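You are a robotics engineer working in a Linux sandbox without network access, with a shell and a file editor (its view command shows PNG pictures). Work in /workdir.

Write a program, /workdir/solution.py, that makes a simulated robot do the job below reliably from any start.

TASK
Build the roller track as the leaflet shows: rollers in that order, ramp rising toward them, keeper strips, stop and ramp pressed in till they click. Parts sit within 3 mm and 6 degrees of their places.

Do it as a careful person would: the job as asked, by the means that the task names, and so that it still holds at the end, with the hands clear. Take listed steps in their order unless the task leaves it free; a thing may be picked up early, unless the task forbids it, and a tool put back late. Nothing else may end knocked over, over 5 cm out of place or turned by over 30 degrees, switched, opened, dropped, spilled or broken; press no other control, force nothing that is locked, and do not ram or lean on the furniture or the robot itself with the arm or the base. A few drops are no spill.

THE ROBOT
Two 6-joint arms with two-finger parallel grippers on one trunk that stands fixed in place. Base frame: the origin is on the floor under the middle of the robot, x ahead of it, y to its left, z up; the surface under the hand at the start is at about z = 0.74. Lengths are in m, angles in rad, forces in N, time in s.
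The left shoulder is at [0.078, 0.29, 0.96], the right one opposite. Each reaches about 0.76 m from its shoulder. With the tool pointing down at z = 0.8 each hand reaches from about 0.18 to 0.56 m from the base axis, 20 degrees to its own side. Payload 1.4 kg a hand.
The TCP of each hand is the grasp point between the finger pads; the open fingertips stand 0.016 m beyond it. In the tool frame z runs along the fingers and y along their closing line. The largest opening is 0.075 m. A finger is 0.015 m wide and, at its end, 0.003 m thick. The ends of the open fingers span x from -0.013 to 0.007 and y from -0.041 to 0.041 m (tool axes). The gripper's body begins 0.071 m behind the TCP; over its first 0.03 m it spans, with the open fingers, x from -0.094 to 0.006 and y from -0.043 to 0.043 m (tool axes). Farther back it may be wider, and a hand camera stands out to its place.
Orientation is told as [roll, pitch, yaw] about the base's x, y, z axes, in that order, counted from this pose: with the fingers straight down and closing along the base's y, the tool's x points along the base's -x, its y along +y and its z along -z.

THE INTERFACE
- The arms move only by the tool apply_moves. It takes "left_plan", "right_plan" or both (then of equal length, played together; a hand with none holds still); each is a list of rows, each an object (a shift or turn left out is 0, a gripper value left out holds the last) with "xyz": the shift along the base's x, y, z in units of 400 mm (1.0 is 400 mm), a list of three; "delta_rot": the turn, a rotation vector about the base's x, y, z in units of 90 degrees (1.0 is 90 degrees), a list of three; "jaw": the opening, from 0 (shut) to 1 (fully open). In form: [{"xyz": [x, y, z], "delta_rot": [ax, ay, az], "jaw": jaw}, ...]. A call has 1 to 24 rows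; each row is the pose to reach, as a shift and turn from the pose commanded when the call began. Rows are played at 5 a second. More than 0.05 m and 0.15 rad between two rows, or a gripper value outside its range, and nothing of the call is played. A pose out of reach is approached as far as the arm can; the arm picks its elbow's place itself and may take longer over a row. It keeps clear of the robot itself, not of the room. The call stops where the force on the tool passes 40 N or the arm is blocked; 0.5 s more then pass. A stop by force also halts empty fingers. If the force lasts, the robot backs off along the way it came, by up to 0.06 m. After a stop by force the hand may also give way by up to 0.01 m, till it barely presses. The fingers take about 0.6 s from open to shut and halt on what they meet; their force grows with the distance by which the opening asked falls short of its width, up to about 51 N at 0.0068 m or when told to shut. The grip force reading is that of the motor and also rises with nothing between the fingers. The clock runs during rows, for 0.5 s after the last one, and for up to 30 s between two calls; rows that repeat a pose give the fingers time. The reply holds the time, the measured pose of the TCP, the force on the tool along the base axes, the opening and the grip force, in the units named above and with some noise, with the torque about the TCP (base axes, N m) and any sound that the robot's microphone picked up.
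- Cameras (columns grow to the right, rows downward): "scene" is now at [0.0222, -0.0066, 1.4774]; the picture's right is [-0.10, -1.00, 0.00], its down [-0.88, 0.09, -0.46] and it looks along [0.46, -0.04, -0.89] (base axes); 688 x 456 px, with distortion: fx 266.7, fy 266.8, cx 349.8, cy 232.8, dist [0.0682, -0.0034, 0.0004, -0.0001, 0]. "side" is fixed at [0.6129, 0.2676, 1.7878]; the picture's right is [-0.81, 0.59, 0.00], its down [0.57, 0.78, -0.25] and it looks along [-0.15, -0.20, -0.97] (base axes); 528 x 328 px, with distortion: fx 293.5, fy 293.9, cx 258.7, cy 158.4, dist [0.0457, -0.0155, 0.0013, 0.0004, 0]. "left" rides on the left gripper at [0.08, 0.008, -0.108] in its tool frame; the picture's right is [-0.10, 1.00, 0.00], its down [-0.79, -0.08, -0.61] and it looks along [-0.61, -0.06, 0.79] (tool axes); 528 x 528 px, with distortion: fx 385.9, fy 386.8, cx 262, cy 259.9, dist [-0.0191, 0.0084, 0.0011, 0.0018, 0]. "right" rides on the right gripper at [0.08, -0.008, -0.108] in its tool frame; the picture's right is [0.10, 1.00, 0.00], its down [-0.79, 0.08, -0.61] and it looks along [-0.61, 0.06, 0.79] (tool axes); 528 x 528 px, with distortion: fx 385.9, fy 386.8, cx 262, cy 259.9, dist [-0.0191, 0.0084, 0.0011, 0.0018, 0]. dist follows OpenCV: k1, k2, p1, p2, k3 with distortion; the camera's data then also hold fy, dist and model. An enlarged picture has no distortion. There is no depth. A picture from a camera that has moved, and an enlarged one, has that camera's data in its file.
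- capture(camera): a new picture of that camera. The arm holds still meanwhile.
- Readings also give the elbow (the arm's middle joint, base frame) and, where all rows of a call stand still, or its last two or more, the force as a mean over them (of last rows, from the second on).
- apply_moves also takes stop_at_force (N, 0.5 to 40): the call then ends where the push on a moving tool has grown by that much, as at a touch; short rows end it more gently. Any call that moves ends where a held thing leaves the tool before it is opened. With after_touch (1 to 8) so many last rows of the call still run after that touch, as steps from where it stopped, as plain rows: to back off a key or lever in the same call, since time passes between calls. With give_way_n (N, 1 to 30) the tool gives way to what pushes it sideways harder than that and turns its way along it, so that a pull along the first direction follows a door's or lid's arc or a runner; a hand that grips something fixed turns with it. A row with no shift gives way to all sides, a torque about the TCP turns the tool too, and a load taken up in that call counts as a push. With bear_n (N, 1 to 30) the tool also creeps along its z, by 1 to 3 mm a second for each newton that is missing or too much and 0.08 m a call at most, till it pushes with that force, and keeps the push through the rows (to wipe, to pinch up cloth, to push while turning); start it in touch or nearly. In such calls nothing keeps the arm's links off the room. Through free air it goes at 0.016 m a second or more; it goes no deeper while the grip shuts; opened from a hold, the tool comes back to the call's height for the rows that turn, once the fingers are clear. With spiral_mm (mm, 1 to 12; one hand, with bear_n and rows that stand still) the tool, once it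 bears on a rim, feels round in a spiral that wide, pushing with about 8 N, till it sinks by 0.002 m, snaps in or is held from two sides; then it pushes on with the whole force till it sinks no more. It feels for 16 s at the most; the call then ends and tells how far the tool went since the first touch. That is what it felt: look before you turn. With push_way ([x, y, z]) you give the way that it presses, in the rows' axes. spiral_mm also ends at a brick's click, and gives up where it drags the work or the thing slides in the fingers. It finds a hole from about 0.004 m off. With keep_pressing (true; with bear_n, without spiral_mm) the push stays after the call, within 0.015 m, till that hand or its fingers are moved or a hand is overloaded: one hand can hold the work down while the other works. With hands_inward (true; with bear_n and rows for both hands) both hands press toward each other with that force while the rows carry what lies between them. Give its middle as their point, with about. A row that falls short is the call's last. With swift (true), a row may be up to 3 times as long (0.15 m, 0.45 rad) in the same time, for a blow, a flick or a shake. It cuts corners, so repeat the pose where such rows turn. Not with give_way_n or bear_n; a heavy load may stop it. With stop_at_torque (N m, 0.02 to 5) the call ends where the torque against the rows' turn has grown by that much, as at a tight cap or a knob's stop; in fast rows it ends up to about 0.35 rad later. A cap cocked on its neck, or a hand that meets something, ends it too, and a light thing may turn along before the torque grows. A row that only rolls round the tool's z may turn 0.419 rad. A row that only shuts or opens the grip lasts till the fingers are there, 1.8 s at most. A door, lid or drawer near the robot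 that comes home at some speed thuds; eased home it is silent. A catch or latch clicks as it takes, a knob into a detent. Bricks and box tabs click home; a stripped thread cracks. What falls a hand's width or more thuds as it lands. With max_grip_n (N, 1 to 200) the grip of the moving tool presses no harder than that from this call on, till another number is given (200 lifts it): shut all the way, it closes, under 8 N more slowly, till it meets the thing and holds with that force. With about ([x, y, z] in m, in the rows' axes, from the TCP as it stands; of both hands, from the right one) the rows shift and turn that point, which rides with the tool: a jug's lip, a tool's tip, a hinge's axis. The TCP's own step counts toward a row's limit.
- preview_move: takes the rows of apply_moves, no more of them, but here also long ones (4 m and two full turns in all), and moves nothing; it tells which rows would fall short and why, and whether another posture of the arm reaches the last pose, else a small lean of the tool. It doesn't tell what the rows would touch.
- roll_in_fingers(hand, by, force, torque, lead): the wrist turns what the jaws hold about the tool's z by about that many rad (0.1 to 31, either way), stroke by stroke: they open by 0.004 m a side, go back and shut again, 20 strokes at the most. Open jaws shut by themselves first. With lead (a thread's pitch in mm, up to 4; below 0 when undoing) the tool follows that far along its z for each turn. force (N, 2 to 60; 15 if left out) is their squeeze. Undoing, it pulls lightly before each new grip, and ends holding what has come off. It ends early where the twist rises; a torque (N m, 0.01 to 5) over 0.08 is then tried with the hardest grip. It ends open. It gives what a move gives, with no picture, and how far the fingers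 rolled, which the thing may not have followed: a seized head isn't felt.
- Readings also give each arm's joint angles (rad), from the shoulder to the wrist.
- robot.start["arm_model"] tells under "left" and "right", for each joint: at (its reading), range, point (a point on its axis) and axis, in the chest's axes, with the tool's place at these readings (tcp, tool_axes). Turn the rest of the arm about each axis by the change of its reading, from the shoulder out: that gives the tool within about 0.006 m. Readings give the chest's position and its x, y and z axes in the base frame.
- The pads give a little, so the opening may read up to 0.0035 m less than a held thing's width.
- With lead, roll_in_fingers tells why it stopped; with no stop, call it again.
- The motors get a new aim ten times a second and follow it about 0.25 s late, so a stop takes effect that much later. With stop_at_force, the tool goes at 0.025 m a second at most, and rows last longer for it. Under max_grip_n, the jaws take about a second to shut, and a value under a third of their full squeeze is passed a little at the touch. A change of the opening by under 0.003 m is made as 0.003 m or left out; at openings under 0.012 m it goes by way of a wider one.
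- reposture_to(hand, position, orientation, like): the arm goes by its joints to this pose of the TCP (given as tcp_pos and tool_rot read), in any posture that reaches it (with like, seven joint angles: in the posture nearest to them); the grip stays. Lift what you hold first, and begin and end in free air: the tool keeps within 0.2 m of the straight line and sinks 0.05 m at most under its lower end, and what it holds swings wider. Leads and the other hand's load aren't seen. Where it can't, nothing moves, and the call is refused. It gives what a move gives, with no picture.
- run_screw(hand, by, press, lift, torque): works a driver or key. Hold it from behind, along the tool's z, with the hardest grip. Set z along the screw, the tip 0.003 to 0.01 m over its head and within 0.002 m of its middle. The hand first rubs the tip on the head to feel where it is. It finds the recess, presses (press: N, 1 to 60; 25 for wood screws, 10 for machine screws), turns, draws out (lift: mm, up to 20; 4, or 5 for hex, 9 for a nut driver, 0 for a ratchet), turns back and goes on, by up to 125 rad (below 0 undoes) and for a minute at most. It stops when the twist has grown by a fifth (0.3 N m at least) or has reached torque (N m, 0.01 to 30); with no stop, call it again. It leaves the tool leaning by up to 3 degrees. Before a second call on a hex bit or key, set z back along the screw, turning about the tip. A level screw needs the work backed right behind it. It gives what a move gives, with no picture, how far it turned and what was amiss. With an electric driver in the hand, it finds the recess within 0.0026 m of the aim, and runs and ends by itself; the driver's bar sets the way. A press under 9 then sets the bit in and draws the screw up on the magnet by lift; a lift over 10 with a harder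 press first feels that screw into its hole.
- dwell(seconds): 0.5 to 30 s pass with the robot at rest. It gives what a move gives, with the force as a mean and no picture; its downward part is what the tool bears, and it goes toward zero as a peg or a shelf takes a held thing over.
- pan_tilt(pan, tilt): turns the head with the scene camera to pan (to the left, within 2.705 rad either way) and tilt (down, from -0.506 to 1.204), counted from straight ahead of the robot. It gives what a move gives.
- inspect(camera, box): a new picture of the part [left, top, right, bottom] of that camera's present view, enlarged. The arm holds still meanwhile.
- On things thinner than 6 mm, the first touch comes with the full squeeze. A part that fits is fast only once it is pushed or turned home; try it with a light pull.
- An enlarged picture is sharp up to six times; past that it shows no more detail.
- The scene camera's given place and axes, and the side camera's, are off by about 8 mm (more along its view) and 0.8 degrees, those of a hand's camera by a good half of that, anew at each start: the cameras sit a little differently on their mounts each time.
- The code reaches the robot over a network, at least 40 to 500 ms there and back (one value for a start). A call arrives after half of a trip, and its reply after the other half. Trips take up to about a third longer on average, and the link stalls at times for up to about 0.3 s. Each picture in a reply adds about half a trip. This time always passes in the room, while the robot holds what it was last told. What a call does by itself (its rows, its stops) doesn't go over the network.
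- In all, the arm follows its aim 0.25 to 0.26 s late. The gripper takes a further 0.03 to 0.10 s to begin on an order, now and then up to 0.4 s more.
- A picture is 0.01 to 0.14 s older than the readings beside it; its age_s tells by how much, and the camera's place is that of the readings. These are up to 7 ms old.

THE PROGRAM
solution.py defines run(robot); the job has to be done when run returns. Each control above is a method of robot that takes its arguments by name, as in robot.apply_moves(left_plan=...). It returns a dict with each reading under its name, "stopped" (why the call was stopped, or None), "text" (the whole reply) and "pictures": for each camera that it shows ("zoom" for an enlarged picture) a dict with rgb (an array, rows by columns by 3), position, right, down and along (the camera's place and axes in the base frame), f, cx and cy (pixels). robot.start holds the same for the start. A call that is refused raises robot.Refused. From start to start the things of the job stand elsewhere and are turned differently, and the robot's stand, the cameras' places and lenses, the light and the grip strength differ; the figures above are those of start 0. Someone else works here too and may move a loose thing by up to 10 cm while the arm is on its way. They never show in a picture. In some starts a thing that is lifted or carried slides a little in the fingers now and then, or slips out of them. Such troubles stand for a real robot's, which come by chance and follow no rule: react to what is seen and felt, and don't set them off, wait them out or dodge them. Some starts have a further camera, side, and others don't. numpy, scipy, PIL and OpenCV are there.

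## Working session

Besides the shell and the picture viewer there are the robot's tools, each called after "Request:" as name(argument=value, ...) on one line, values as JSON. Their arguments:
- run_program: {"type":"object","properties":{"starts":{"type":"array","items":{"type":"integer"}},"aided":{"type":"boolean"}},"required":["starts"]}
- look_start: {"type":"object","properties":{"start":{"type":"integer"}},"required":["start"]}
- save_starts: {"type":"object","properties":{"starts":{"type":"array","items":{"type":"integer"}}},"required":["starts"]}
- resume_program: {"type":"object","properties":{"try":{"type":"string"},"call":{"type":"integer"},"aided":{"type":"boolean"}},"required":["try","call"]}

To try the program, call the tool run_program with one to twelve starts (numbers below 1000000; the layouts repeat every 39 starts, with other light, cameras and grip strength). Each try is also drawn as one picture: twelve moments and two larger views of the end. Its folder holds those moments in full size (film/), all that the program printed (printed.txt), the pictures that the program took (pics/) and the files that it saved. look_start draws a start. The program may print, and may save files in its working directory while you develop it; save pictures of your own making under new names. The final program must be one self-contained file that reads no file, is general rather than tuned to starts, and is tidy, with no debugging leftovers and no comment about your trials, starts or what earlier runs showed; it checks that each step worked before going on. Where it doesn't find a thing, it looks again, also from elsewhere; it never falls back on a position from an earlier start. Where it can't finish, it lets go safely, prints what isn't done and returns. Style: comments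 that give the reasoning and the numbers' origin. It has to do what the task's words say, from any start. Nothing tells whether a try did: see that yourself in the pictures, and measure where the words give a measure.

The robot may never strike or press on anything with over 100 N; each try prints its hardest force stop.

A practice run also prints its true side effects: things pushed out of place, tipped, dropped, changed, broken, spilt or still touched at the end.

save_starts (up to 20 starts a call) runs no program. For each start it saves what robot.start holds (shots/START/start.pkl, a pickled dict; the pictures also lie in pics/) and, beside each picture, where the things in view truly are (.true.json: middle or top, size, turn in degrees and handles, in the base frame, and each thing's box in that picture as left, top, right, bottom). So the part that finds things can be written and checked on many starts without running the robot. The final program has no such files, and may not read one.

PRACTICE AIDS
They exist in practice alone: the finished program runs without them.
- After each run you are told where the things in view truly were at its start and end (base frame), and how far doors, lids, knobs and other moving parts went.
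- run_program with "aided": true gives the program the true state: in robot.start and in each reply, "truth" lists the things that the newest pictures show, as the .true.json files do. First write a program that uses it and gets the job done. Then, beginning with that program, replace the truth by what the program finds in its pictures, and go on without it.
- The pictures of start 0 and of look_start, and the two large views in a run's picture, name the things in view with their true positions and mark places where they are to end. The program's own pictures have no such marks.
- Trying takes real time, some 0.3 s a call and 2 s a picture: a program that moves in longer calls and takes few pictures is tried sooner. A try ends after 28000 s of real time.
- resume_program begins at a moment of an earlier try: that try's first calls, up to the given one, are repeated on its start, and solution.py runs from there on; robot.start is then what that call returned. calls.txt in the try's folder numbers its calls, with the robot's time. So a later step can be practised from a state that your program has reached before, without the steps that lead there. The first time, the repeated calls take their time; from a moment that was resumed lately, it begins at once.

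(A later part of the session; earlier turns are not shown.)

```bash
cd /workdir; cat src/55_arm.py; cat dev/dbg.py dev/x_run.py
```

```text
# ---------------------------------------------------------------- an arm

# The hand cameras as the pictures' data place them on the tool.
MOUNTS = {"left": pose(rot([-0.4963, -0.5476, 1.6021]), [0.08, 0.0077, -0.107]),
          "right": pose(rot([-0.5335, -0.4839, 1.4159]), [0.08, -0.0079, -0.1075])}
# What may be off between readings and truth, as standard deviations: the shoulder's place and
# turn, the joints' zeros, their give under load (rad per N m, about GIVE), the camera's mount.
GIVE = np.array([0, 0.001, 0.002, 0.01, 0.015, 0.005])
ARM_DOUBT = np.r_[np.array([12, 8, 6]) * MM, np.array([0.8, 1.2, 0.8]) * DEG, np.array([0.7, 1.3, 1.3, 3.5, 2, 2.5]) * DEG,
                  0.5 * GIVE + 0.0007, np.array([2.3, 2.3, 5.4]) * MM, [0.45 * DEG] * 3]
LAG = np.array([0.005, 0.012, 0.010, 0.007, 0.007, 0.007])  # rad by which friction holds each joint back
STIFFNESS = np.array([78, 76, 72, 13, 10, 10])  # N m for each rad between aim and reading, from the force readings
RUN_UP = 0.025  # a fine move ends by sinking this far
ROUND_TIP = np.array([[0.02, 0, TIP], [-0.02, 0, TIP], [0, 0.02, TIP], [0, -0.02, TIP]])


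class Trouble(Exception):
    """A step didn't go as planned."""


class Link:
    """The robot, and its newest readings."""

    def __init__(self, robot):
        self.robot, self.last = robot, robot.start
        self.snaps, self.popped = 0, False  # parts heard going home, and coming out again

    def call(self, control, **arguments):
        try:
            self.last = getattr(self.robot, control)(**arguments)
        except self.robot.Refused as refusal:
            raise Trouble(refusal) from refusal
        heard = " ".join(line for line in self.last["text"].splitlines() if "heard" in line)
        self.snaps += "snap" in heard or "click" in heard
        self.popped |= "pop" in heard
        return self.last

    def picture(self, camera, rows=None):
        data = self.robot.capture(camera=camera)["pictures"][camera]
        return Picture({**data, "rgb": data["rgb"][:rows]})

    def enlarged(self, camera, part):
        return Picture(self.robot.inspect(camera=camera, box=[int(b) for b in part])["pictures"]["zoom"])


class Arm:
    """Poses named T are true ones, in the frame of the survey; q and aim are as the robot counts them."""

    def __init__(self, link, hand):
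        self.link, self.hand = link, hand
        self.aim = self.reading
        self.fault = np.zeros(len(ARM_DOUBT))
        self.doubt = np.diag(ARM_DOUBT ** 2)
        self.lag, self.side, self.runs = LAG.copy(), np.ones(6), 0  # of the approaches at the present place
        self.retreat = None  # while the hand is at the other one: its way out, and the fingers' opening for that
        self.shunned = []  # poses at which something went wrong
        self.adrift = False  # a stop has reset the aim, to a pose that is only roughly known
        self.shoulder = shift(0.06, 0.3 * SIDE[hand], 0.96)
        self.held = self.width = None  # the part in the fingers, and its width there
        self.grip = self.meant = None  # its pose in the tool's frame: as last seen, and as it was meant

    def read(self, name):
        return np.array(self.link.last[f"{self.hand}_{name}"], float)

    @property
    def reading(self):
        roll, pitch, yaw = self.read("tool_rot")
        return pose(rot_z(yaw) @ rot_y(pitch) @ rot_x(roll) @ DOWN, self.read("tcp_pos"))

    @property
    def q(self):
        return joint_angles(self.hand, self.reading)[0]

    @property
    def gap(self):
        return float(self.read("finger_gap"))

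    @property
    def base(self):
        return self.shoulder @ motion(self.fault[:6]) @ inv(self.shoulder)

    @property
    def mount(self):
        return MOUNTS[self.hand] @ motion(self.fault[18:])

    @property
    def T(self):
        return self.tool_at(self.q)

    def bend(self, q):
        """By how much the links' angles differ from the motors'."""
        return self.fault[6:12] + (GIVE + self.fault[12:18]) * gravity_torques(self.hand, q)

    def tool_at(self, q):
        return self.base @ chain(self.hand, q + self.bend(q))[0]

    def angles_for(self, T):
        links = joint_angles(self.hand, inv(self.base) @ T)[0]
        return links - self.bend(links - self.bend(links))

    def leeway(self, T, gap=FULL_GAP):
        """How far (rad) the poses T (..., 4, 4) keep the arm from its joints' ends, from full stretch
        and from the robot's body; 0.1 m counts as 1 rad there."""
        shape, T = T.shape[:-2], T.reshape(-1, 4, 4)
        links, slack = joint_angles(self.hand, inv(self.base) @ T)
        q = links - self.bend(np.array([0, 1.0, 1.0, 0.9, 1.57, 0]))
        straight = np.minimum(q[:, 2], links[:, 2]) - np.arctan2(0.06, 0.245) - WORKING_BEND
        leeway = np.minimum(np.minimum(q - Q_LOW, Q_HIGH - q).min(1), np.where(straight > 0, straight, 4 * (slack - 0.008)))
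        # The body must be clear of the hand where it truly is, and where the robot takes it to be.
        i = np.flatnonzero((T[:, 0, 3] < 0.4) & (leeway > -0.2))
        if len(i):
            rooms = [body_room(self.hand, at, q[i], np.broadcast_to(gap, len(T))[i]) for at in (T[i], tool_poses(self.hand, q[i]))]
            leeway[i] = np.minimum(leeway[i], 10 * (np.minimum(rooms[0] + 0.004, rooms[1]) - 0.003))
        return leeway.reshape(shape)

    def camera_slopes(self, q):
        """The camera's pose, and its small motions (own frame) by each fault and by each joint."""
        T, P, A = chain(self.hand, q + self.bend(q))
        camera = T @ self.mount
        joints = adjoint(inv(camera)) @ np.vstack([np.cross(P, A).T, A.T])
        camera = self.base @ camera
        base = adjoint(inv(camera) @ self.base @ self.shoulder)
        return camera, np.hstack([base, joints, joints * gravity_torques(self.hand, q), np.eye(6)]), joints

    def look(self, rows=None):
        """A picture of the hand's camera, placed by the arm's model."""
        pic = self.link.picture(self.hand, rows)
        pic.at = self.T @ self.mount
        return pic

    def within_reach(self, T):
        """The pose near T that keeps each joint off its ends; a row out of reach would cut the call short."""
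        return chain(self.hand, np.clip(joint_angles(self.hand, T)[0], Q_LOW + 0.02, Q_HIGH - 0.02))[0]

    def play(self, aims, jaw=None, may_stop=False, **options):
        """Goes through the aims, with rows put in where two lie too far apart for one step."""
        aims, rows = [self.within_reach(T) for T in aims], []
        for a, b in zip([self.aim] + aims, aims):
            far, turn = apart(a, b)
            n = int(max(far / 0.04, turn / 0.13)) + 1
            rows += [self.within_reach(blend(a, b, (i + 1) / n)) for i in range(n)]
        while rows:
            now, rows = rows[:20], rows[20:]
            plan = [{"xyz": list((T - self.aim)[:3, 3] / 0.4),
                     "delta_rot": list(log_rot(T[:3, :3] @ self.aim[:3, :3].T) / (np.pi / 2))} for T in now]
            if jaw is not None:
                for row in plan:
                    row["jaw"] = float(np.clip(jaw / FULL_GAP, 0, 1))
            reply = self.link.call("apply_moves", **{self.hand + "_plan": plan}, **options)
            self.aim = now[-1]
            if reply["stopped"] or "out of reach" in reply["text"]:
                self.aim, self.adrift = self.reading, True
                if not may_stop:
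                    raise Trouble(reply["stopped"] or "a pose is out of reach")
                break
            # An overloaded arm eases off without a word. It is then farther from its aim than its load explains.
            if apart(self.aim, self.reading)[0] > 0.025 + norm(self.read("ft_force")) / 250:
                note("   eased off")
                self.aim, self.adrift = self.reading, True
                break

    def regain_aim(self):
        """Rows count from the commanded pose, which a stop leaves unknown; this control sets it outright."""
        here = self.reading
        self.link.call("reposture_to", hand=self.hand, position=list(self.read("tcp_pos")),
                       orientation=list(self.read("tool_rot")), like=list(self.read("joint angles")))
        note(" regained", mmdeg(inv(here) @ self.reading))
        self.aim, self.adrift = here, False

    def aim_for(self, T, lead=0.0):
        return chain(self.hand, self.angles_for(T) + lead)[0]

    def fingers(self, gap, **options):
        self.play([self.aim] * 2, gap, **options)

    def nudge(self, d, steps=1, **options):
        """A straight move from the present aim."""
        self.play([moved(self.aim, np.multiply(d, (i + 1) / steps)) for i in range(steps)], **options)

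    def way_to(self, goal, bulge):
        """Poses from here to the goal: the wrist swings round the shoulder, and its joints turn evenly."""
        ends = [inv(self.base) @ T for T in (self.T, goal)]
        wrists = [apply(T, -WRIST_TO_TCP) - self.shoulder[:3, 3] for T in ends]
        a, b = [np.r_[norm(w[:2]), heading(w), w[2], joint_angles(self.hand, T)[0]] for w, T in zip(wrists, ends)]
        n = int(max((apart(*ends)[0] + 2 * bulge) / 0.025, np.abs(b - a).max() / 0.08)) + 1
        way = []
        for t in np.linspace(0, 1, n + 1):
            out, swing, high, *q = a + (b - a) * t
            R, more = chain(self.hand, q)[0][:3, :3], bulge * np.sin(np.pi * t) ** 0.6
            wrist = self.shoulder[:3, 3] + rot_z(swing) @ [out + more, 0, high + more / 2]
            way.append(self.base @ pose(R, wrist + R @ WRIST_TO_TCP))
        return way

    def travel(self, goal, terrain, clear=0.015, jaw=None):
        """Goes to the goal, no higher than keeps the hand and its load clear of everything."""
        gap = self.gap if jaw is None else jaw
        points = hand_points(max(self.gap, gap))[::2]
        if self.held:
            points = np.vstack([points, apply(self.grip, self.held.kind.skin[::3])])
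        ways, clear = [], clear + 0.01 * self.adrift
        for bulge in (0, 0.04, 0.08, 0.13):
            way = self.way_to(goal, bulge)
            heights = np.array([T[2, 3] + max(0.0, terrain.shortfall(apply(T, points)) + clear) for T in way])
            heights = np.max([np.pad(heights, 2, "edge")[k:k + len(way)] for k in range(5)], axis=0)
            heights = np.minimum(np.maximum.accumulate(heights), np.maximum.accumulate(heights[::-1])[::-1])
            way = [moved(T, (z - T[2, 3]) * UP) for T, z in zip(way, heights)]
            leeway = self.leeway(np.array(way[1:]), gap)
            ways.append((np.maximum(0.1 - leeway, 0).sum() + bulge, leeway.min(), way))
            if leeway.min() > 0.1:
                break
        _, leeway, way = min(ways, key=lambda w: w[0])
        if leeway < -0.15:
            raise Trouble("no way within reach")
        # The arm cuts corners, so it rests a row at the top of the lift and before sinking.
        aims = [self.aim_for(T) for T in way[:1] + way + way[-1:] + [goal]]
        self.lag, self.runs = np.clip(0.5 * (self.lag + LAG), 0, 2 * LAG), 0
        self.play(aims[:2])
        self.play(aims[2:], jaw)

    def miss(self, T, points, back=UP):
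        """How far the worst of these points of the tool is off; along `back` it matters less."""
        miss = apply(T, points) - apply(self.T, points)
        return float(np.linalg.norm(miss - 0.6 * np.outer(miss @ back, back), axis=1).max())

    def approach(self, T, back=UP, run=RUN_UP):
        """Friction and play leave each joint on the side it came from. So every joint comes from
        a set side, and the last stretch is straight, against `back`."""
        q, before = self.angles_for(T), self.angles_for(moved(T, run * back))
        self.side = np.where(q - before < -0.002, -1, 1)
        swing = before - self.side * np.maximum(4 * LAG - np.abs(q - before), 0)
        way = [before, swing, swing, (swing + before) / 2, before]
        way += [self.angles_for(moved(T, d * back)) for d in np.linspace(run, 0, int(run / 0.006) + 1)[1:]] + [q]
        self.play([chain(self.hand, a + self.side * self.lag)[0] for a in way])

    def learn(self, T):
        """Takes in what the last approach missed. The arm lands 0.4 mm off by chance, so the misses are averaged."""
        if self.adrift:
            self.aim, self.adrift = chain(self.hand, self.q + self.side * self.lag)[0], False
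        else:
            self.runs += 1
            self.lag = self.lag + self.side * (self.angles_for(T) - self.q) / min(self.runs + 0.4, 4)

    def settle(self, T, within=0.001, points=ROUND_TIP, back=UP, tries=5):
        """Brings these points of the tool to where they lie with the tool at T."""
        for attempt in range(tries):
            self.approach(T, back)
            done = self.miss(T, points, back) < within * (1 + 0.15 * attempt) and not self.adrift
            self.learn(T)
            if done:
                break
        note("  settle", self.hand, attempt, np.round((T - self.T)[:3, 3] * 1e3, 1), "%.2f" % (apart(T, self.T)[1] / DEG))

    def trace(self, way, **options):
        """Goes on from the first of these poses, which the arm has approached, through the others.
        A joint that turns back has to take up its friction from the other side."""
        q = np.array([self.angles_for(T) for T in way])
        leads = self.side * (self.lag - 1.6 * LAG * (self.side * np.diff(q, axis=0) < 0))
        aims = [chain(self.hand, a)[0] for a in q[1:] + leads]
        self.play(aims + aims[-1:], **options)

    def glide(self, start, end, step=0.006, **options):
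        n = int(apart(start, end)[0] / step) + 1
        self.trace([blend(start, end, i / n) for i in range(n + 1)], **options)

    def bear(self, q, forces):
        """With the fingertips resting on something at the joint angles q, presses with these forces in turn.
        A plain lower aim would push sideways too, since the joints aren't equally soft."""
        T, points, axes = chain(self.hand, q)
        levers = np.cross(axes, apply(T, TIP * UP) - points)
        torques = np.array(forces) @ levers.T
        angles = q + torques * (1 / STIFFNESS + GIVE) + np.clip(torques / STIFFNESS, -LAG, LAG)
        self.play([chain(self.hand, a)[0] for a in [*angles, angles[-1]]], may_stop=True)
import pickle,traceback,time
np.set_printoptions(precision=4,suppress=True,linewidth=200)
LOG=[]; NOTES=[]; HOOK={}; CNT=[None]
KINDS={k.name:k for k in list(ROLLERS.values())+[KEEPER,CARTON_STOP,ENTRY_RAMP,TRACK,ROLLER_RACK,STRIP_HOLDER]}
def note(*a):
    NOTES.append(' '.join(str(x) for x in a)); open('notes.txt','a').write(NOTES[-1]+'\n')
def keep(tag,pic,arm=None,**k):
    if tag not in('cal',): note('   #%d'%len(LOG),tag,'call',CNT[0] and CNT[0].n)
    LOG.append(dict(tag=tag,rgb=cv2.imencode('.png',pic.rgb)[1],f=pic.f,c=pic.c,dist=pic.dist,at=pic.at,gap=arm and arm.gap,mount=arm and arm.mount,state=state(),hand=arm and arm.hand,truth=CNT[0] and CNT[0].truth,**k))
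def dump(**k): pickle.dump(dict(log=LOG,**k),open('log.pkl','wb'))
def mmdeg(T): return np.round(log_pose(T)*([1e3]*3+[1/DEG]*3),1)
def describe(k,i):
    g=k if isinstance(k,Grasps) else GRASPS[k.shape]; H=g.held[i]; A=g.at[i]
    return 'w%.0f tip%s dir%s lean%.0f'%(g.width[i]*1e3,np.round(apply(H,[0,0,TIP])*1e3).astype(int),np.round(H[:3,2],2),apart(A,H)[1]/DEG)
class Counter:
    def __init__(s,robot,n=0): s.r=robot; s.n=n; s.start=robot.start; s.Refused=robot.Refused; s.truth=None; CNT[0]=s
    def __getattr__(s,name):
        def f(**k):
            s.n+=1; r=getattr(s.r,name)(**k); s.truth=r.get('truth',s.truth)
            extra=[l for l in r.get('text','').split('\n') if name not in('capture','inspect') and not l.startswith(('time_s','left_','right_','chest','head ')) and l.strip()]
            extra=[l for l in extra if not l.startswith(('Played','truth')) and 'joints allow' not in l and not l.startswith('stops so far')]
            if extra: note('   >>',s.n,name,' | '.join(extra)[:300])
            return r
        return f
def checkpoint(b,tag):
    b.link.call('dwell',seconds=0.5); n=CNT[0].n
    pk=lambda t:(t.kind.name,t.T,t.score,{k:v for k,v in t.__dict__.items() if k not in('kind','shape','T','score')})
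    S=dict(n=n,arms=[dict({k:v for k,v in a.__dict__.items() if k not in('link','held')},held=b.parts.index(a.held) if a.held else None) for a in b.arms],
           fixtures=[pk(t) for t in b.fixtures],parts=[pk(t) for t in b.parts],rest={k:v for k,v in b.__dict__.items() if k not in('link','arms','fixtures','parts')})
    import gzip; pickle.dump(S,gzip.open('cp_%s.pkl'%tag,'wb',1)); note('CHECKPOINT',tag,'call',n,'t',b.link.last['time_s'])
def restore(robot,f):
    import gzip; S=pickle.load(gzip.open(f,'rb')); b=Bench(Counter(robot,S['n'])); b.__dict__.update(S['rest'])
    def un(t): x=Thing(KINDS[t[0]],t[1],t[2]); x.__dict__.update(t[3]); return x
    b.fixtures=[un(t) for t in S['fixtures']]; b.parts=[un(t) for t in S['parts']]
    for a,d in zip(b.arms,S['arms']): a.__dict__.update(d); a.lag=LAG.copy(); a.held=None if d['held'] is None else b.parts[d['held']]
    return b
def truth(name,near=None):
    T=[t for t in CNT[0].truth or [] if name in t['name']]
    if near is not None and T: T=[min(T,key=lambda t:norm(np.subtract(t['centre'],near)))]
    return [(t['centre'],t['yaw'],t['tilt']) for t in T]
_init=Bench.__init__
def _bi(b,robot): _init(b,robot); HOOK['b']=b
Bench.__init__=_bi
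def state():
    b=HOOK.get('b')
    return b and dict(fixtures=[(t.kind.name,t.T) for t in b.fixtures],parts=[(t.kind.name,t.T,t.seat) for t in b.parts],
        arms=[dict(T=a.T,gap=a.gap,mount=a.mount,held=b.parts.index(a.held) if a.held in b.parts else None,grip=a.grip,meant=a.meant,width=a.width) for a in b.arms])
_run=run
def run(robot):
    t0=time.time(); c=Counter(robot)
    try: _run(c)
    except Exception: note(traceback.format_exc()); print('CRASH')
    finally: print('troubles',sum(n.startswith('TROUBLE') for n in NOTES),'real %.0f cpu %.0f'%(time.time()-t0,time.process_time())); dump()
```

```bash
cd /workdir; cat src/70_bench.py src/75_sight.py
```

```text
# ---------------------------------------------------------------- the bench as the robot knows it

# In the order of the search: strips may lie on other things, and the dark ramp is what is left over.
PARTS = sorted((kind for kind, _ in PLACES), key=lambda kind: kind is not KEEPER)


def tool_turn(yaw, out=0.0, lean=0.0):
    """Tool orientation by its yaw, its tilt away from the camera's side and its lean, in degrees."""
    return rot_z(yaw * DEG) @ rot_y(-out * DEG) @ rot_x(lean * DEG) @ DOWN


class Bench:
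    def __init__(self, robot):
        self.link = Link(robot)
        self.arms = [Arm(self.link, hand) for hand in HANDS]
        self.tall = np.zeros(GRID, np.float32)
        self.fixtures, self.parts = [], []
        self.eye = self.area = self.mat = None  # the scene camera's pose; the free mat in its view and on the grid

    @property
    def things(self):
        """All that lies on the bench."""
        return self.fixtures + [p for p in self.parts if all(p is not arm.held for arm in self.arms)]

    @property
    def channel(self):
        return self.fixtures[0]

    @property
    def seated(self):
        return [p for p in self.parts if p.seat is not None]

    @property
    def assembly(self):
        """The channel's shape with the parts that sit in it; they hide most of its own edges."""
        return compound([Thing(TRACK, np.eye(4))] + [Thing(p.kind, p.seat) for p in self.seated])

    def sitting(self, seat):
        return next((p for p in self.seated if apart(p.seat, seat)[0] < 0.01), None)

    def astray(self, part):
        """Whether a part has fallen on the channel."""
        P = np.abs(apply(inv(self.channel.T) @ part.T, part.kind.skin))
        cradled = part.kind.round and any(map(part.lies_at, cradles([self.channel])))
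        return part.seat is None and not cradled and ((P[:, 0] < 0.24) & (P[:, 1] < 0.022)).any()

    def missing(self, parts):
        kinds = list(PARTS)
        for part in parts:
            kinds.remove(part.kind)
        return kinds

    def move_channel(self, T):
        self.channel.T = T
        for part in self.seated:
            part.T = T @ part.seat

    def other(self, arm):
        return self.arms[1 - self.arms.index(arm)]

    def terrain(self, *without):
        return Terrain(self.tall, [t for t in self.things if t not in without])

    def terrain_with(self, arm):
        """The terrain for the other hand, when this one holds a part in the middle."""
        hand = Thing(TRACK, arm.T)
        hand.shape = make_gripper(arm.gap)
        return Terrain(self.tall, self.things + [hand, arm.held])

    def resting_places(self, part, terrain):
        """Where a part can be set down on its way: a roller in a free notch, others on free mat."""
        others = [t for t in self.things if t is not part]
        if part.kind.round:
            return [T @ twin for T in cradles([self.channel]) for twin in SPINS
                    if all(norm(t.middle - T[:3, 3]) > 0.03 for t in others if t.kind.round)]
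        if part.kind is KEEPER:
            return []
        free = (terrain.maps[..., 0] < TABLE) & self.mat
        room = cv2.distanceTransform(free.astype(np.uint8), cv2.DIST_L2, 3)
        rows, cols = np.indices(GRID)
        places = []
        for x, y in ((0.33, 0.45), (0.33, 0.2), (0.3, 0), (0.33, -0.2), (0.33, -0.45)):
            r, c = cell(np.array([x, y]))
            merit = np.minimum(room, 70) - 0.25 * np.hypot(rows - r, cols - c)
            r, c = np.unravel_index(merit.argmax(), GRID)
            if room[r, c] > 40:
                places += [pose(rot_z(yaw), [VIEW_X[1] - r * MM, VIEW_Y[1] - c * MM, TABLE]) @ rest
                           for yaw in np.arange(0, 360, 45) * DEG for rest in part.kind.rests[:2]]
        return places

    def park(self, arm):
        """Out of the scene camera's view and of the other arm's way."""
        side = SIDE[arm.hand]
        goal = pose(tool_turn(45 * side), [0.2, 0.52 * side, 1.0])
        if apart(arm.T, goal)[0] > 0.03:
            arm.travel(goal, self.terrain(), 0.03)
        if arm.adrift and not arm.held:
            with suppress(Trouble):  # the next approach finds the aim too, only less well
                arm.regain_aim()

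    def overview(self):
        """The bench from above: the scene camera's whole view, and seven enlarged parts of it."""
        for arm in self.arms:
            self.park(arm)
        whole = self.link.picture("scene")
        pictures = [whole]
        half = 0.31 * whole.f[0] * np.array([1, whole.size[1] / whole.size[0]])
        for x, y in [(0.29, y) for y in (0.47, 0.16, -0.16, -0.47)] + [(0.63, y) for y in (0.38, 0, -0.38)]:
            u = np.clip(whole.pixels(np.array([x, y, TABLE])), half + 1, whole.size - half - 1)
            pictures.append(self.link.enlarged("scene", np.r_[u - half, u + half]))
        return top_view(pictures)

    def survey(self):
        """The first look. The head stays as it is afterward, so that all overviews agree."""
        for tilt in (1.0, 0.88, 1.12):
            self.link.call("pan_tilt", pan=0.0, tilt=tilt)
            view = self.overview()
            self.area, cards = bench_area(view)
            self.fixtures = find_fixtures(view, self.area)
            note("survey", np.round([t.score for t in self.fixtures], 2))
            if len(self.fixtures) == 5:
                break
        if not self.fixtures or self.channel.kind is not TRACK:
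            raise Trouble("the channel isn't to be seen")
        self.eye, self.mat = view.at, on_grid(view, self.area) > 0
        self.parts = find_parts(view, self.area, PARTS, self.fixtures)
        note(" parts", [(p.kind.name[:3], round(float(p.score), 2)) for p in self.parts])
        keep("view", view, items=[(t.kind.name, t.T) for t in self.things])
        self.tall = tall_things(view, self.area, cards, self.things)

    def has_left(self, part, view):
        """Whether a seated part is seen to be gone. It may be hidden, and under a strip a roller can't get out."""
        if any(p.fast and (p is part or p.kind is KEEPER and abs(p.seat[0, 3] - part.seat[0, 3]) < 0.1) for p in self.seated):
            return False
        hiders = hiders_in(view, [p for p in self.parts if p in self.things and p.seat is None], 3 * MM)
        return painted(view, part.kind, inv(view.at) @ part.T, hiders)[1] > 0.6 and find_as_before(view, part, self.things) < 0.15

    def review(self, search=True):
        """Finds channel and parts anew, and checks the seated ones. Tells whether the channel had moved."""
        view = self.overview()
        view.at = self.eye
        cards = bench_area(view)[1]
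        T = find_channel_again(view, self.area, self.assembly, self.channel.T, self.fixtures[1:])
        if T is None:
            raise Trouble("the channel isn't to be seen")
        shifted = apart(T, self.channel.T)[0] > 0.003 or apart(T, self.channel.T)[1] > 0.8 * DEG
        if shifted:
            self.move_channel(T)
        sure = self.seated + [arm.held for arm in self.arms if arm.held]
        loose = [p for p in self.parts if p not in sure]
        self.parts = sure + find_parts(view, self.area, self.missing(sure), self.fixtures + self.seated, loose)
        gone = [part for part in self.seated if self.has_left(part, view)]
        self.parts = [part for part in self.parts if part not in gone]
        self.parts += find_parts(view, self.area, [part.kind for part in gone], self.things)
        note(" review", [(p.kind.name[:3] + "*" * (p.seat is not None) + "+" * (p not in loose + sure), round(float(p.score), 2)) for p in self.parts])
        keep("view", view, items=[(t.kind.name, t.T) for t in self.things])
        self.tall = tall_things(view, self.area, cards, self.things)
        if search and self.missing(self.parts):
            self.search()
            self.tall = tall_things(view, self.area, cards, self.things)
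        return shifted

    def search(self):
        """Looks for the missing parts from near by, with the hands' cameras."""
        for arm in self.arms:
            for x, y, out in [(x, y, out) for x, out in ((0.26, 0), (0.42, 0), (0.6, 20)) for y in (0.45, 0.15)]:
                T = view_pose(arm, tool_turn(0, out), np.array([x, y * SIDE[arm.hand], TABLE]), 0.37, (262, 110))
                if arm.held or not self.missing(self.parts) or arm.leeway(T) < 0.08:
                    continue
                arm.travel(T, self.terrain(), 0.03)
                view = top_view([arm.look(rows=200)])  # the fingers show below that row
                area = self.area & cv2.erode(view.rgb.any(2).astype(np.uint8), disc(9))
                found = find_parts(view, area, self.missing(self.parts), self.things)
                note(" search", arm.hand, x, y, [(p.kind.name[:3], round(float(p.score), 2)) for p in found])
                keep("search", view, items=[(t.kind.name, t.T) for t in found])
                self.parts += [p for p in found if p.score > 0.35]
            self.park(arm)

    def sight_poses(self, arm, terrain):
        """Views of the fixtures, with the wrist in all the ways that the work will need. Where one is out of
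        reach, the nearest other point of a fixture takes its place."""
        side, hand = SIDE[arm.hand], hand_points(FULL_GAP)[::3]
        ends = [apply(self.channel.T, [x, 0, 0.02]) for x in (-0.15, 0.15)]
        end, middle = max(ends, key=lambda p: p[1] * side), self.channel.middle
        rack, holder = [max((t.middle for t in self.fixtures if t.kind is kind), key=lambda p: p[1] * side, default=end)
                        for kind in (ROLLER_RACK, STRIP_HOLDER)]
        points = [apply(t.T, t.kind.middle + k * t.shape.hull.max(0) * X) for t in self.fixtures for k in (0, -0.4, 0.4, -0.8, 0.8)]
        for wanted, yaw, out, lean, distance in (
                (end, -20, 0, 0, 0.36), (end, 0, 20, 0, 0.27), (end, 40, 0, -15, 0.28), (rack, 80, 0, 0, 0.27),
                (rack, 0, -10, 15, 0.28), (end, -50, -15, 0, 0.29), (end, -90, 0, 0, 0.25), (holder, -90, 0, 25, 0.26),
                (middle, -80, 25, 10, 0.26), (middle, -40, 10, -20, 0.27), (middle, -10, 30, 0, 0.25),
                (end, 0, -10, 0, 0.25)):
            for point in [wanted] + sorted(points, key=lambda p: norm(p - wanted)):
                T = view_pose(arm, tool_turn(yaw * side, out, lean * side), point, distance)
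                T = moved(T, UP * max(0.0, terrain.shortfall(apply(T, hand)) + 0.055))
                if arm.leeway(T) > 0.1:
                    yield T
                    break

    def calibrate(self):
        """Tells whether both hands saw enough."""
        calibration = Calibration(self.arms, self.fixtures)
        terrain, seen = self.terrain(), []
        for arm in self.arms:
            for gap in (0.02, FULL_GAP):
                arm.fingers(gap)
                calibration.see_fingers(arm)
            seen.append(0)
            for T in self.sight_poses(arm, terrain):
                with suppress(Trouble):  # one view less does no harm
                    arm.travel(T, terrain, 0.055)
                    arm.settle(T, tries=1)
                    seen[-1] += calibration.see_fixtures(arm, self.parts) > 0
            self.park(arm)
        return min(seen) >= 6


# ---------------------------------------------------------------- close looks with a hand's camera

def other_stances(part):
    """The other ways to lie that would cover about the same patch of mat."""
    kind, T = part.kind, part.T
    level = T[:3, np.argmin(np.abs(T[2, :3]))]
    frame = pose(rot_z(heading(level)), part.middle)
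    P = apply(inv(frame) @ T, part.shape.hull)
    found = [T]
    for rest in kind.rests:
        for quarter in range(4):
            R = pose(rot_z(quarter * np.pi / 2)) @ rest
            S = frame @ shift(*(P.min(0) + P.max(0))[:2] / 2, P[:, 2].min()) @ R
            alike = np.abs(np.ptp(apply(R, part.shape.hull), axis=0) - np.ptp(P, axis=0))[:2].max() < 0.013
            if alike and all(apart(S, other @ twin)[1] > 30 * DEG for other in found for twin in kind.twins):
                found.append(S)
    return [] if kind.round else found[1:]


class Sight:
    """A picture of a hand's camera, and what can be measured in it."""

    def __init__(self, bench, arm):
        self.bench, self.arm, self.pic = bench, arm, arm.look()
        self.tool = arm.T
        other = bench.other(arm)
        self.hands = [own_hand(arm), (make_gripper(other.gap), inv(self.pic.at) @ other.T, 3 * MM)]

    def hiders(self, *without):
        things = self.bench.things + [self.arm.held] * (self.arm.held is not None)
        return self.hands + hiders_in(self.pic, [t for t in things if t not in without])

    def spill(self, part, T):
        """The share of the part's colour round it that it leaves unexplained; that shows up a fit on the wrong edges."""
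        paint = part.kind.paints[0]
        if paint in ("white", "black"):  # too much else has these
            return 0.0
        own, others = np.zeros((2, *self.pic.rgb.shape[:2]), np.uint8)
        for t in self.bench.things:
            if t is not part and paint in t.kind.paints:
                silhouette(self.pic, t.shape, t.T, others)
        far = cv2.distanceTransform(1 - silhouette(self.pic, part.shape, T, own), cv2.DIST_L2, 3)
        far = far[self.pic.paint(paint) & (cv2.dilate(others, disc(13)) == 0) & (far < 25)]
        return (far > 3.5).sum() / max(len(far), 1)  # px; blur spreads colour that far

    def fit(self, part, T, spread):
        """The part's pose near T, and how well that explains the picture."""
        pic, hiders, best = self.pic, self.hiders(part), (T, -1.0)
        for xi in search(pic, part.shape, inv(pic.at) @ T, spread, hiders, 4):
            fit = refine(pic, part.shape, inv(pic.at) @ T, spread, xi, hiders)
            # From near by the edges tell more than the colour, which the hand's shadow changes.
            score = fit.share * (0.3 + 0.7 * painted(pic, part.kind, fit.T, hiders)[0]) - 0.002 * fit.strain
            score = score * min(1.0, fit.seen / 150) - self.spill(part, pic.at @ fit.T)
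            best = max(best, (pic.at @ fit.T, score), key=lambda f: f[1])
        return best

    def near(self, part, T, shifts, turns):
        """A fit whose leeway is given in mm and degrees; for a strip along it, across it and upward."""
        axes = rot_z(heading(T[:3, 0])) if part.kind is KEEPER else np.eye(3)
        return self.fit(part, T, play(part.kind, T, np.multiply(shifts, MM), np.multiply(turns, DEG), axes))

    def loose(self, part):
        """Sets a lying part's pose right; tells whether it was found."""
        # Each fit with the lead that it needs over the plainest one.
        fits = [(self.near(part, T, (3, 3, 0.9), (1.5, 1.5, 3)), 0.04 * (T is not part.T))
                for T in [part.T] + other_stances(part)]
        if part.kind is KEEPER:  # slid along its length, it matches all but its ends
            fits.append((self.near(part, part.T, (25, 2, 0.9), (1.5, 0.7, 1.5)), 0.04))
        if max(score for (_, score), _ in fits) < 0.7:
            fits.append((self.near(part, part.T, (7, 7, 6), (8, 8, 8)), 0.1))
        if part.kind.round and not any(map(part.lies_at, cradles(self.bench.fixtures))):
            others = [t for t in self.bench.things if t is not part]
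            fits += [(self.near(part, grounded(part.kind, pose(R, part.middle), self.bench.eye[:3, 3], others), (4, 4, 3), 9), 0.1)
                     for R in TUMBLES if max(score for (_, score), _ in fits) < 0.7]
        (T, score), _ = max(fits, key=lambda f: f[0][1] - f[1])
        if part.kind is KEEPER and abs(T[2, 2]) < 0.5:  # its roll shows poorly, so the plain one is preferred
            roll = np.arcsin(KEEPER.rests[1][2, 2]) - np.arcsin(T[2, 2])
            flat = T @ pose(None, part.kind.middle) @ pose(rot_x(-roll * np.sign(T[2, 1]))) @ pose(None, -part.kind.middle)
            fits.append((self.near(part, flat, (3, 3, 0.9), (0.3, 0.7, 1.5)), -0.08))
            (T, score), _ = max(fits, key=lambda f: f[0][1] - f[1])
        note(" loose", part.kind.name, np.round([f[0][1] for f in fits[:5]], 2), "%.2f" % score, mmdeg(T @ inv(part.T) @ pose(None, part.middle))[3:], np.round((apply(T, part.kind.middle) - part.middle) * 1e3, 1), "up %.1f" % (np.arcsin(T[2, 2]) / DEG))
        keep("loose", self.pic, self.arm, items=[(part.kind.name, T)])
        if score > 0.4:
            part.T = upright(T) if part.kind.round else T
        return score > 0.4

    def sits(self, part, seat):
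        """Whether a part lies in its seat, the right way round; it may still stand a little proud."""
        there = Thing(part.kind, self.bench.channel.T @ (shift(*seat[:3, 3]) if part.kind.round else seat))
        fits = [self.near(part, T, (1.2, 1.2, 1), (1, 1, 0.7)) for T in [there.T] + other_stances(there)]
        note(" sits", part.kind.name, np.round([f[1] for f in fits], 2), mmdeg(inv(there.T) @ fits[0][0]))
        keep("sits", self.pic, self.arm, items=[(part.kind.name, fits[0][0])])
        return there.lies_at(fits[0][0]) and fits[0][1] > max(0.45, max(score for _, score in fits) - 0.06)

    def offered(self, part):
        """The same for a part in the other hand. Its distance is better known from the arms than from the picture."""
        T, score = self.fit(part, part.T, play(part.kind, part.T, [0.002, 0.002, 0.0005], 1.5 * DEG, self.tool[:3, :3]))
        note(" offered %.2f" % score, mmdeg(pose(self.tool[:3, :3].T) @ shift(*-part.middle) @ T @ inv(part.T) @ pose(self.tool[:3, :3], part.middle)))
        keep("offered", self.pic, self.arm, items=[(part.kind.name, T)])
        if score > 0.3:
            part.T = T
        return score > 0.3

    def in_fingers(self, grip, shifts, turns, roll):
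        """A fit of the held part whose leeway is given in mm and degrees, in the tool's axes."""
        part, T, pivot = self.arm.held, self.tool @ grip, apply(self.tool, [0, 0, 0.01])
        spread = play(part.kind, T, np.multiply(shifts, MM), np.multiply(turns, DEG), self.tool[:3, :3], pivot)
        return self.fit(part, T, np.c_[spread, play(part.kind, T, 0, roll * DEG, T[:3, :3], pivot)[:, 3]])

    def held(self):
        """Measures how the part sits in the fingers. It can slide and swing between the pads; only a strip
        can also roll out of their plane."""
        arm, part, pad = self.arm, self.arm.held, shift(0, 0, 0.01)
        slid = arm.grip @ inv(arm.meant)
        last = pose(rot_y(log_rot(slid[:3, :3])[1]), slid[:3, 3] * [1, 0, 1]) @ arm.meant
        tight, slipped = ((1.2, 0.15, 1), (0.2, 0.8, 0.2)), ((8, 0.2, 4), (0.3, 10, 0.3))
        # Each guess with its leeway, and the lead that it needs over the plainest one. A small part shows
        # its swing poorly, so the grip that was meant stands unless the picture is clearly against it.
        guesses, roll, poor = [(arm.meant, tight, 0), (last, tight, 0.05), (last, slipped, 0.13)], 0, 0.45
        if part.kind is KEEPER:
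            grips, roll, poor = [last], 4 * (abs(last[1, 1]) < 0.7), 0.65  # it rolls if held by its edges
            if not roll and arm.gap > arm.width - 0.0005:  # flat, the pads would give 1 mm
                head = shift(0, 0, 0.035)
                grips, roll = [last @ head @ pose(rot_x(a * DEG)) @ inv(head) for a in (-10, 10)], 3
            guesses = [(grip, *rest) for rest in ((((1.5, 0.15, 1), (0.2, 2, 0.2)), 0), (slipped, 0.04)) for grip in grips]
        fits = [(self.in_fingers(grip, *leeway, roll), lead) for grip, leeway, lead in guesses]
        if max(score for (_, score), _ in fits) < poor:
            fits.append((self.in_fingers(arm.grip, (4, 2, 4), (10, 8, 8), roll), guesses[-1][2] + 0.04))
        (T, score), _ = max(fits, key=lambda f: f[0][1] - f[1])
        T = T if score > 0.33 else None
        note(" held", "%.2f" % score, "gap %.1f" % (arm.gap * 1e3), T is not None and mmdeg(inv(pad) @ inv(self.tool) @ T @ inv(arm.grip) @ pad))
        keep("held", self.pic, self.arm, items=[(part.kind.name, T if T is not None else self.tool @ arm.grip)])
        if T is not None:
            arm.grip = inv(self.tool) @ T
        part.T = self.tool @ arm.grip
        return T is not None

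    def channel(self, seat):
        """Where a seat in the channel lies as this arm sees it, or None; the channel's pose follows."""
        channel = self.bench.channel
        T = channel.T
        spread = play(TRACK, T, [0.002, 0.002, 0.001], np.array([0.3, 0.3, 0.5]) * DEG, pivot=(T @ seat)[:3, 3])
        fit = fit_shape(self.pic, self.bench.assembly, inv(self.pic.at) @ T, spread, self.hiders(channel, *self.bench.seated))
        T, score = self.pic.at @ fit.T, fit.share - 0.002 * fit.strain
        note(" channel", "%.2f" % score, mmdeg(inv(channel.T @ shift(*seat[:3, 3])) @ T @ shift(*seat[:3, 3])))
        LOG[-1].setdefault("items", []).append(("channel", T))
        if score < 0.5:
            return None
        R, p = rot_z(heading(T[:3, 0])), (T @ seat)[:3, 3]
        self.bench.move_channel(pose(R, [*(p - R @ seat[:3, 3])[:2], TABLE]))
        return T @ seat
```

```bash
cd /workdir; cat src/40_things.py src/25_parts.py
```

```text
# ---------------------------------------------------------------- the things on the bench

def resting(shape, down):
    """Pose of a shape that lies on the plane z = 0 with its direction `down` downward, centred."""
    down = unit(down)
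    axis = np.cross(down, -UP)
    R = rot(unit(axis) * np.arccos(-down[2])) if norm(axis) > 1e-6 else rot_x(np.pi * (down[2] > 0))
    P = shape.hull @ R.T
    return pose(R, -np.r_[(P.min(0) + P.max(0))[:2] / 2, P[:, 2].min()])


class Kind:
    """downs: the directions in the part's frame that can point down when it rests.
    twins: the turns that leave it looking the same."""

    def __init__(self, name, shape, paints, downs=((0, 0, -1),), twins=(np.eye(4),)):
        self.name, self.shape, self.paints, self.twins = name, shape, paints, twins
        self.rests = [resting(shape, d) for d in downs]
        self.middle = (shape.hull.min(0) + shape.hull.max(0)) / 2
        self.skin = shape.skin(0.003)
        self.round = shape is ROLLER


# A fallen roller lies flat, or propped up on something, or askew on its axle's end (4 mm over 14 mm).
TUMBLES = [rot_z(yaw * DEG) @ rot_x(tilt * DEG) for tilt, step in ((0, 30), (28, 30), (52, 60), (74, 60))
           for yaw in range(0, 360 if tilt else 180, step)]
HALF_TURN = pose(rot_z(np.pi))
EITHER_WAY = (np.eye(4), HALF_TURN)
SPINS = [way @ pose(rot_y(a * DEG)) for way in EITHER_WAY for a in range(-40, 41, 10)]
ROLLERS = {paints[0]: Kind(paints[0] + " roller", ROLLER, paints, twins=SPINS)
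           for paints in (["blue"], ["red"], ["white", "shaded white"])}
# A lying strip rests on its head's side and its web's edge: 4 mm over 30 mm.
KEEPER = Kind("keeper strip", STRIP, ["orange"], [(0, 0, -1), (0, -30, -4), (0, 0, 1)], EITHER_WAY)
CARTON_STOP = Kind("stop", STOP, ["yellow", "black"], [(0, 0, -1), (1, 0, 0.03), (0, 1, -0.1), (0, 0, 1)], EITHER_WAY)
ENTRY_RAMP = Kind("ramp", RAMP, ["black"], [(0, 0, -1), (-1, 0, 0), (1, 0, 0), (0, 1, 0), (0, -1, 0), (11.3, 0, 29.2)])
TRACK = Kind("channel", CHANNEL, ["white"])
ROLLER_RACK = Kind("rack", RACK, ["black"])
STRIP_HOLDER = Kind("holder", HOLDER, ["black"])


class Thing:
    """A thing and its pose in the base frame. seat: its place in the channel's frame, once there.
    fast: it has been pressed home."""

    def __init__(self, kind, T, score=0.0):
        self.kind, self.shape, self.T, self.score = kind, kind.shape, T, score
        self.seat, self.fast = None, False
        self.trail = []  # the poses that it was dragged from

    @property
    def middle(self):
        return apply(self.T, self.kind.middle)

    def lies_at(self, T):
        """Whether it has that pose, as far as one picture can tell."""
        if self.kind.round:
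            return norm(self.middle - T[:3, 3]) < 0.004 and norm(np.cross(self.T[:3, 1], T[:3, 1])) < 6 * DEG
        return (norm(self.middle - apply(T, self.kind.middle)) < 0.006
                and min(apart(self.T, T @ twin)[1] for twin in self.kind.twins) < 8 * DEG)


def notch(colour, k):
    return ROLLERS[colour], shift(NOTCHES[k] * MM, 0, 25 * MM)


# The leaflet's steps: the kinds of parts with their seats. The notches count from the stop's end.
STEPS = [[notch("blue", 7), notch("red", 1), notch("red", 4)],
         [notch("white", k) for k in (0, 2, 3, 5, 6)],
         [(KEEPER, shift(x * MM, y * MM, 3 * MM)) for x in (-103, 103) for y in (-28, 28)],
         [(CARTON_STOP, shift(-225 * MM, 0, 3 * MM))],
         [(ENTRY_RAMP, shift(222 * MM, 0, 3 * MM))]]
PLACES = sum(STEPS, [])


def hiders_in(pic, things, margin=0.5 * MM):
    back = inv(pic.at)
    return [(t.shape, back @ t.T, margin) for t in things]


def unhidden(pic, C, hiders):
    """Those of the points C (camera's frame) that show in the picture."""
    C = C[(C[:, 2] > 0.03) & pic.inside(pic.project(C), 1)]
    for other, at, margin in hiders:
        back = inv(at)
        C = C[~other.hides(apply(back, C), back[:3, 3], margin + 0.5 * MM)]
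    return C


def painted(pic, kind, T, hiders):
    """The share of what shows of a part at T (camera's frame) that has its colour, and how much shows."""
    P = kind.skin[::3]
    P = P[~kind.shape.hides(P, inv(T)[:3, 3], -0.3 * MM)]
    C = unhidden(pic, apply(T, P), hiders)
    if len(C) < 8:
        return 0.0, 0.0
    u = pic.project(C)
    u = np.round(u + unit(pic.project(apply(T, kind.middle)) - u) * 1.5).astype(int).clip(0, pic.size - 1)
    hit = np.any([pic.paint(p)[u[:, 1], u[:, 0]] for p in kind.paints], axis=0)
    return float(hit.mean()), len(C) / len(P)


DRUM = np.array([rot_y(a * DEG) @ [0.018, y * MM, 0] for a in range(0, 360, 8) for y in range(-14, 15, 2)])


def sleek(pic, kind, T, hiders):
    """From 0 to 1, how well a white roller stands out. The white channel has lines and streaks enough for a
    roller's outline almost anywhere; but there the outline is faint in places, or other edges cross the drum."""
    if kind is not ROLLERS["white"]:
        return 1.0
    P = DRUM[(unit(DRUM * [1, 0, 1]) * unit(inv(T)[:3, 3] - DRUM)).sum(1) > 0.6]
    drum = unhidden(pic, apply(T, P), [(shape, at, margin + 2.5 * MM) for shape, at, margin in hiders])
    rim = apply(T, outline(pic, ROLLER, T, hiders)[0])
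    crossed = pic.detail(drum) > 0.9
    faint = pic.detail(rim) < 0.3
    return float(np.exp(-2.5 * (crossed.sum() + 1) / (len(drum) + 10) - 1.5 * faint.sum() / (len(rim) + 1)))


def play(kind, T, shift_sd, turn_sd, axes=np.eye(3), pivot=None):
    """Spread for a part at T that may be off along and about `axes`, turning about its middle or the pivot."""
    frame = pose(T[:3, :3].T @ axes, kind.middle if pivot is None else apply(inv(T), pivot))
    spread = adjoint(frame) * np.r_[np.broadcast_to(shift_sd, 3), np.broadcast_to(turn_sd, 3)]
    if kind.round:
        spread[4] = 0  # a roller's spin doesn't show
    return spread


def silhouette(pic, shape, T, canvas, value=1):
    """Paint a shape at T (base frame) into a canvas of the picture's size."""
    for V in shape.corners:
        u = np.round(pic.pixels(apply(T, V)) * 8).astype(np.int32)
        cv2.fillConvexPoly(canvas, cv2.convexHull(u), value, shift=3)
    return canvas


def cradles(things):
    """The poses in which racks and channel can hold a roller."""
    seats = {ROLLER_RACK: RACK_SEATS, TRACK: [(x, 0, 25) for x in NOTCHES]}
    return [t.T @ shift(*np.multiply(p, MM)) for t in things for p in seats.get(t.kind, ())]


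def upright(T):
    """A roller's pose with the spin that brings its z axis highest; its grasps count from there."""
    return T @ pose(rot_y(np.arctan2(T[2, 0], T[2, 2])))


def grounded(kind, T, eye, others):
    """One picture tells little of distance: slide the part along the line of sight to the
    lowest place where it lies on the mat or on the other things."""
    middle = apply(T, kind.middle)
    ray = (eye - middle) / (eye - middle)[2]
    if kind.round:
        for seat in cradles(others):
            if norm(middle + ray * (seat[2, 3] - middle[2]) - seat[:3, 3]) < 0.006 and abs(T[:3, 1] @ seat[:3, 1]) > 0.98:
                return seat
    if kind is KEEPER and T[2, 2] > 0.97:
        for slot in [t.T @ pose(rot_z(np.pi / 2), (x * MM, 0, 4 * MM))
                     for t in others if t.kind is STRIP_HOLDER for x in HOLDER_SLOTS]:
            along, across, _ = apply(inv(slot), T[:3, 3] + ray * (slot[2, 3] - T[2, 3]))
            if abs(across) < 0.004 and abs(along) < 0.035 and abs(T[:3, 0] @ slot[:3, 1]) < 0.05:
                return slot @ shift(along, 0, 0)
    P = apply(T, kind.skin)
    lifts = TABLE - P[:, 2].min() + np.arange(0, 0.05, 0.001)
    P = P[::2] + lifts[:, None, None] * ray
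    depth = np.zeros(len(lifts))
    for t in others:
        Q = apply(inv(t.T), P)
        near = np.all((Q > t.shape.hull.min(0)) & (Q < t.shape.hull.max(0)), axis=2)
        gaps = np.zeros(near.shape)
        gaps[near] = t.shape.gap(Q[near])
        depth = np.maximum(depth, -gaps.min(1))
    # An overlap of 1 mm is within the error of the poses.
    return moved(T, ray * lifts[np.argmin(lifts + 15 * np.maximum(depth - MM, 0) + 2 * depth)])

# The parts' sizes, in mm, are measured from enlarged pictures of them.
# Channel frame: origin on the mat under its middle, the arrow points along -x.
NOTCHES = (np.arange(8) - 3.5) * 52


def make_channel():
    s = Shape()
    s.solid(box(-240, 240, -34, 34, 0, 3))
    top = [(-240, 32)]
    for x in NOTCHES:
        top += [(x - 6, 32), (x - 3.4, 29), (x - 3.4, 22), (x + 3.4, 22), (x + 3.4, 29), (x + 6, 32)]
    top.append((240, 32))
    ends = [[(-240, 0), (-240, 32)]]
    for x in NOTCHES:
        ends += [[(x - 3.4, 0), (x - 3.4, 29), (x - 6, 32)], [(x + 3.4, 0), (x + 3.4, 29), (x + 6, 32)]]
    ends.append([(240, 0), (240, 32)])
    for k in (1, -1):
        s.solid(np.array([[x, k * y, z] for x in (-240, 240)
                          for y, z in ((31, 0), (31, 11), (32.4, 14), (34, 14), (34, 0))], float))
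        s.solid(box(-240, 240, 22 * k, 25 * k, 0, 22))
        for a, b in zip(ends[::2], ends[1::2]):
            s.solid(prism(a + b, 22 * k, 25 * k))
        for y in (22 * k, 25 * k):
            # Short edges are all that fixes the place along the channel, so they weigh more.
            for (x0, z0), (x1, z1) in zip(top, top[1:]):
                s.line((x0, y, z0), (x1, y, z1), 1.0 if abs(x1 - x0) > 10 else 2.0)
            s.line((-240, y, 3), (240, y, 3), 0.6)
        for x, z in top:
            s.line((x, 22 * k, z), (x, 25 * k, z), 2.0)
        s.line((-240, 34 * k, 14), (240, 34 * k, 14))
        s.line((-240, 32.4 * k, 14), (240, 32.4 * k, 14), 0.4)
        s.line((-240, 34 * k, 0), (240, 34 * k, 0), 0.3)
        for x in (-206, 0, 206):  # roofed blocks in the groove; a strip goes between two of them
            s.solid(prism([(x - 2, 0), (x - 2, 17), (x, 21), (x + 2, 17), (x + 2, 0)], 25 * k, 31 * k))
        for x in (-240, 240):
            s.path([(x, k * y, z) for y, z in ((34, 0), (34, 14), (32.4, 14))])
            s.path([(x, k * y, z) for y, z in ((31, 3), (25, 3), (25, 32))], 2.0)
            s.line((x, 22 * k, 32), (x, 22 * k, 24), 2.0)
    for x0 in (-240, -213, 204, 237):
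        s.solid(box(x0, x0 + 3, -22, 22, 0, 24))
        for x in (x0, x0 + 3):
            s.line((x, -22, 24), (x, 22, 24), 1.5)
            s.line((x, -22, 3), (x, 22, 3), 1.0 if abs(x) < 240 else 0.0)
    s.path([(-200, -15, 3.2), (-200, 15, 3.2), (-80.3, 15, 3.2), (-80.3, -15, 3.2), (-200, -15, 3.2)])
    return s.done()


def make_roller():
    """Origin in its middle, axle along y."""
    s = Shape()
    s.body(drum(18.08, -20, 20, 24), 1.0, 0.3)
    s.solid(drum(7, -21.5, 21.5, 8))
    s.body(drum(3, -24, 24, 8), 0.0, 0.3)
    return s.done()


def make_strip():
    """Origin under the middle of the web, length along x, head up."""
    s = Shape()
    s.body(box(-101, 101, -2.6, 2.6, 0, 30), 0.9, 0.4)
    s.body(box(-101, 101, -6.6, 6.6, 30, 38), 0.9, 0.4)
    s.edges = [np.r_[e[:13], e[13:] * (1 if abs(e[3] - e[0]) > 0.1 else 3)] for e in s.edges]
    return s.done()


def make_stop():
    """Origin under the middle of the foot; a rubber pad on each face."""
    s = Shape()
    s.body(box(-11.5, 11.5, -21.6, 21.6, 0, 29.2), 0.5, 0.4)
    # The head's lower edges don't show against the foot.
    s.body(box(-9.5, 9.5, -25, 25, 29.2, 70), 3.6, 0.2, lambda a, b: max(a[2], b[2]) > 30)
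    s.solid(box(-10.4, 10.4, -17, 17, 45.6, 64))
    for x in (-10.4, 10.4):
        s.path([(x, y, z) for y, z in ((-17, 45.6), (17, 45.6), (17, 64), (-17, 64), (-17, 45.6))], 0.7)
    s.edges = [np.r_[e[:13], e[13:] * (1.5 if abs(e[3] - e[0]) > 0.005 else 1)] for e in s.edges]
    return s.done()


def make_ramp():
    """Origin under its middle, the high side facing -x."""
    s = Shape()
    s.body(prism([(-14.6, 0), (14.6, 0), (14.6, 29.7), (-14.6, 41)], -21.6, 21.6), 0.7, 0.35)
    return s.done()


RACK_SEATS = [(x, 0, 23) for x in (-99, -33, 33, 99)]
HOLDER_SLOTS = (-25, 25)


def make_rack(full):
    """The rollers lie across it."""
    s = Shape()
    s.body(box(-130, 130, -36.1, 36.1, 0, 4), 0.8, 0.2)
    for k in (1, -1):
        s.body(box(-115, 115, 22 * k, 27 * k, 4, 26), 0.0, 0.3)
    for seat in RACK_SEATS * full:
        s.body(drum(18.08, -20, 20, 24) + seat, 1.0, 0.2)
    return s.done()


def make_holder():
    s = Shape()
    s.body(box(-42.2, 42.2, -85.3, 85.3, 0, 4), 0.8, 0.2)
    for x in HOLDER_SLOTS:
        for j, k in ((1, 1), (1, -1), (-1, 1), (-1, -1)):
            s.body(box(x + 3.4 * j, x + 8.8 * j, 54 * k, 66 * k, 4, 15.5), 0.7, 0.4)
    return s.done()


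CHANNEL, ROLLER, STRIP, STOP, RAMP = make_channel(), make_roller(), make_strip(), make_stop(), make_ramp()
RACK, FULL_RACK, HOLDER = make_rack(False), make_rack(True), make_holder()

# A finger's sections in the tool frame: z, x from, x to, y from, y to (y from the pad's plane).
FINGER = [(15.8, -7, 5.7, 0, 2.7), (-12.5, -30.6, 7, 0.8, 6.6), (-34, -56, 8.1, 1.8, 14.4),
          (-48, -95, 8.7, 2.4, 23), (-71, -95, 9.3, 2.8, 23)]
TIP = FINGER[0][0] * MM
FULL_GAP = 0.075


def make_gripper(gap):
    """Fingers, body, motor and camera. Its edges are the fingers' outline as their own camera sees it."""
    s = Shape()
    g = gap / 2 / MM
    for k in (1, -1):
        cuts = [[[x, k * (g + y), z] for x in (x0, x1) for y in (y0, y1)] for z, x0, x1, y0, y1 in FINGER]
        for a, b in zip(cuts, cuts[1:]):
            s.solid(np.array(a + b))
        s.path([(x, k * (g + y), z) for x, y, z in ((-7, 0, 15.8), (5.7, 0, 15.8), (5.7, 2.7, 15.8))], 2.0)
        s.path([(x, k * (g + y), z) for x, y, z in ((5.7, 2.7, 15.8), (7, 6.6, -12.5), (9.1, 22.1, -55.3))])
        s.path([(x, k * (g + y), z) for x, y, z in ((-7, 0, 15.8), (-30.6, 0.8, -12.5), (-39, 1.3, -22.6))])
    s.solid(box(-95, 9, -43, 43, -88, -61))
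    s.solid(drum(32, -200, -88, 8)[:, [0, 2, 1]] - [44, 0, 0])
    s.solid(box(9, 108, -22, 22, -140, -98))  # the camera on its rod
    return s.done()
```

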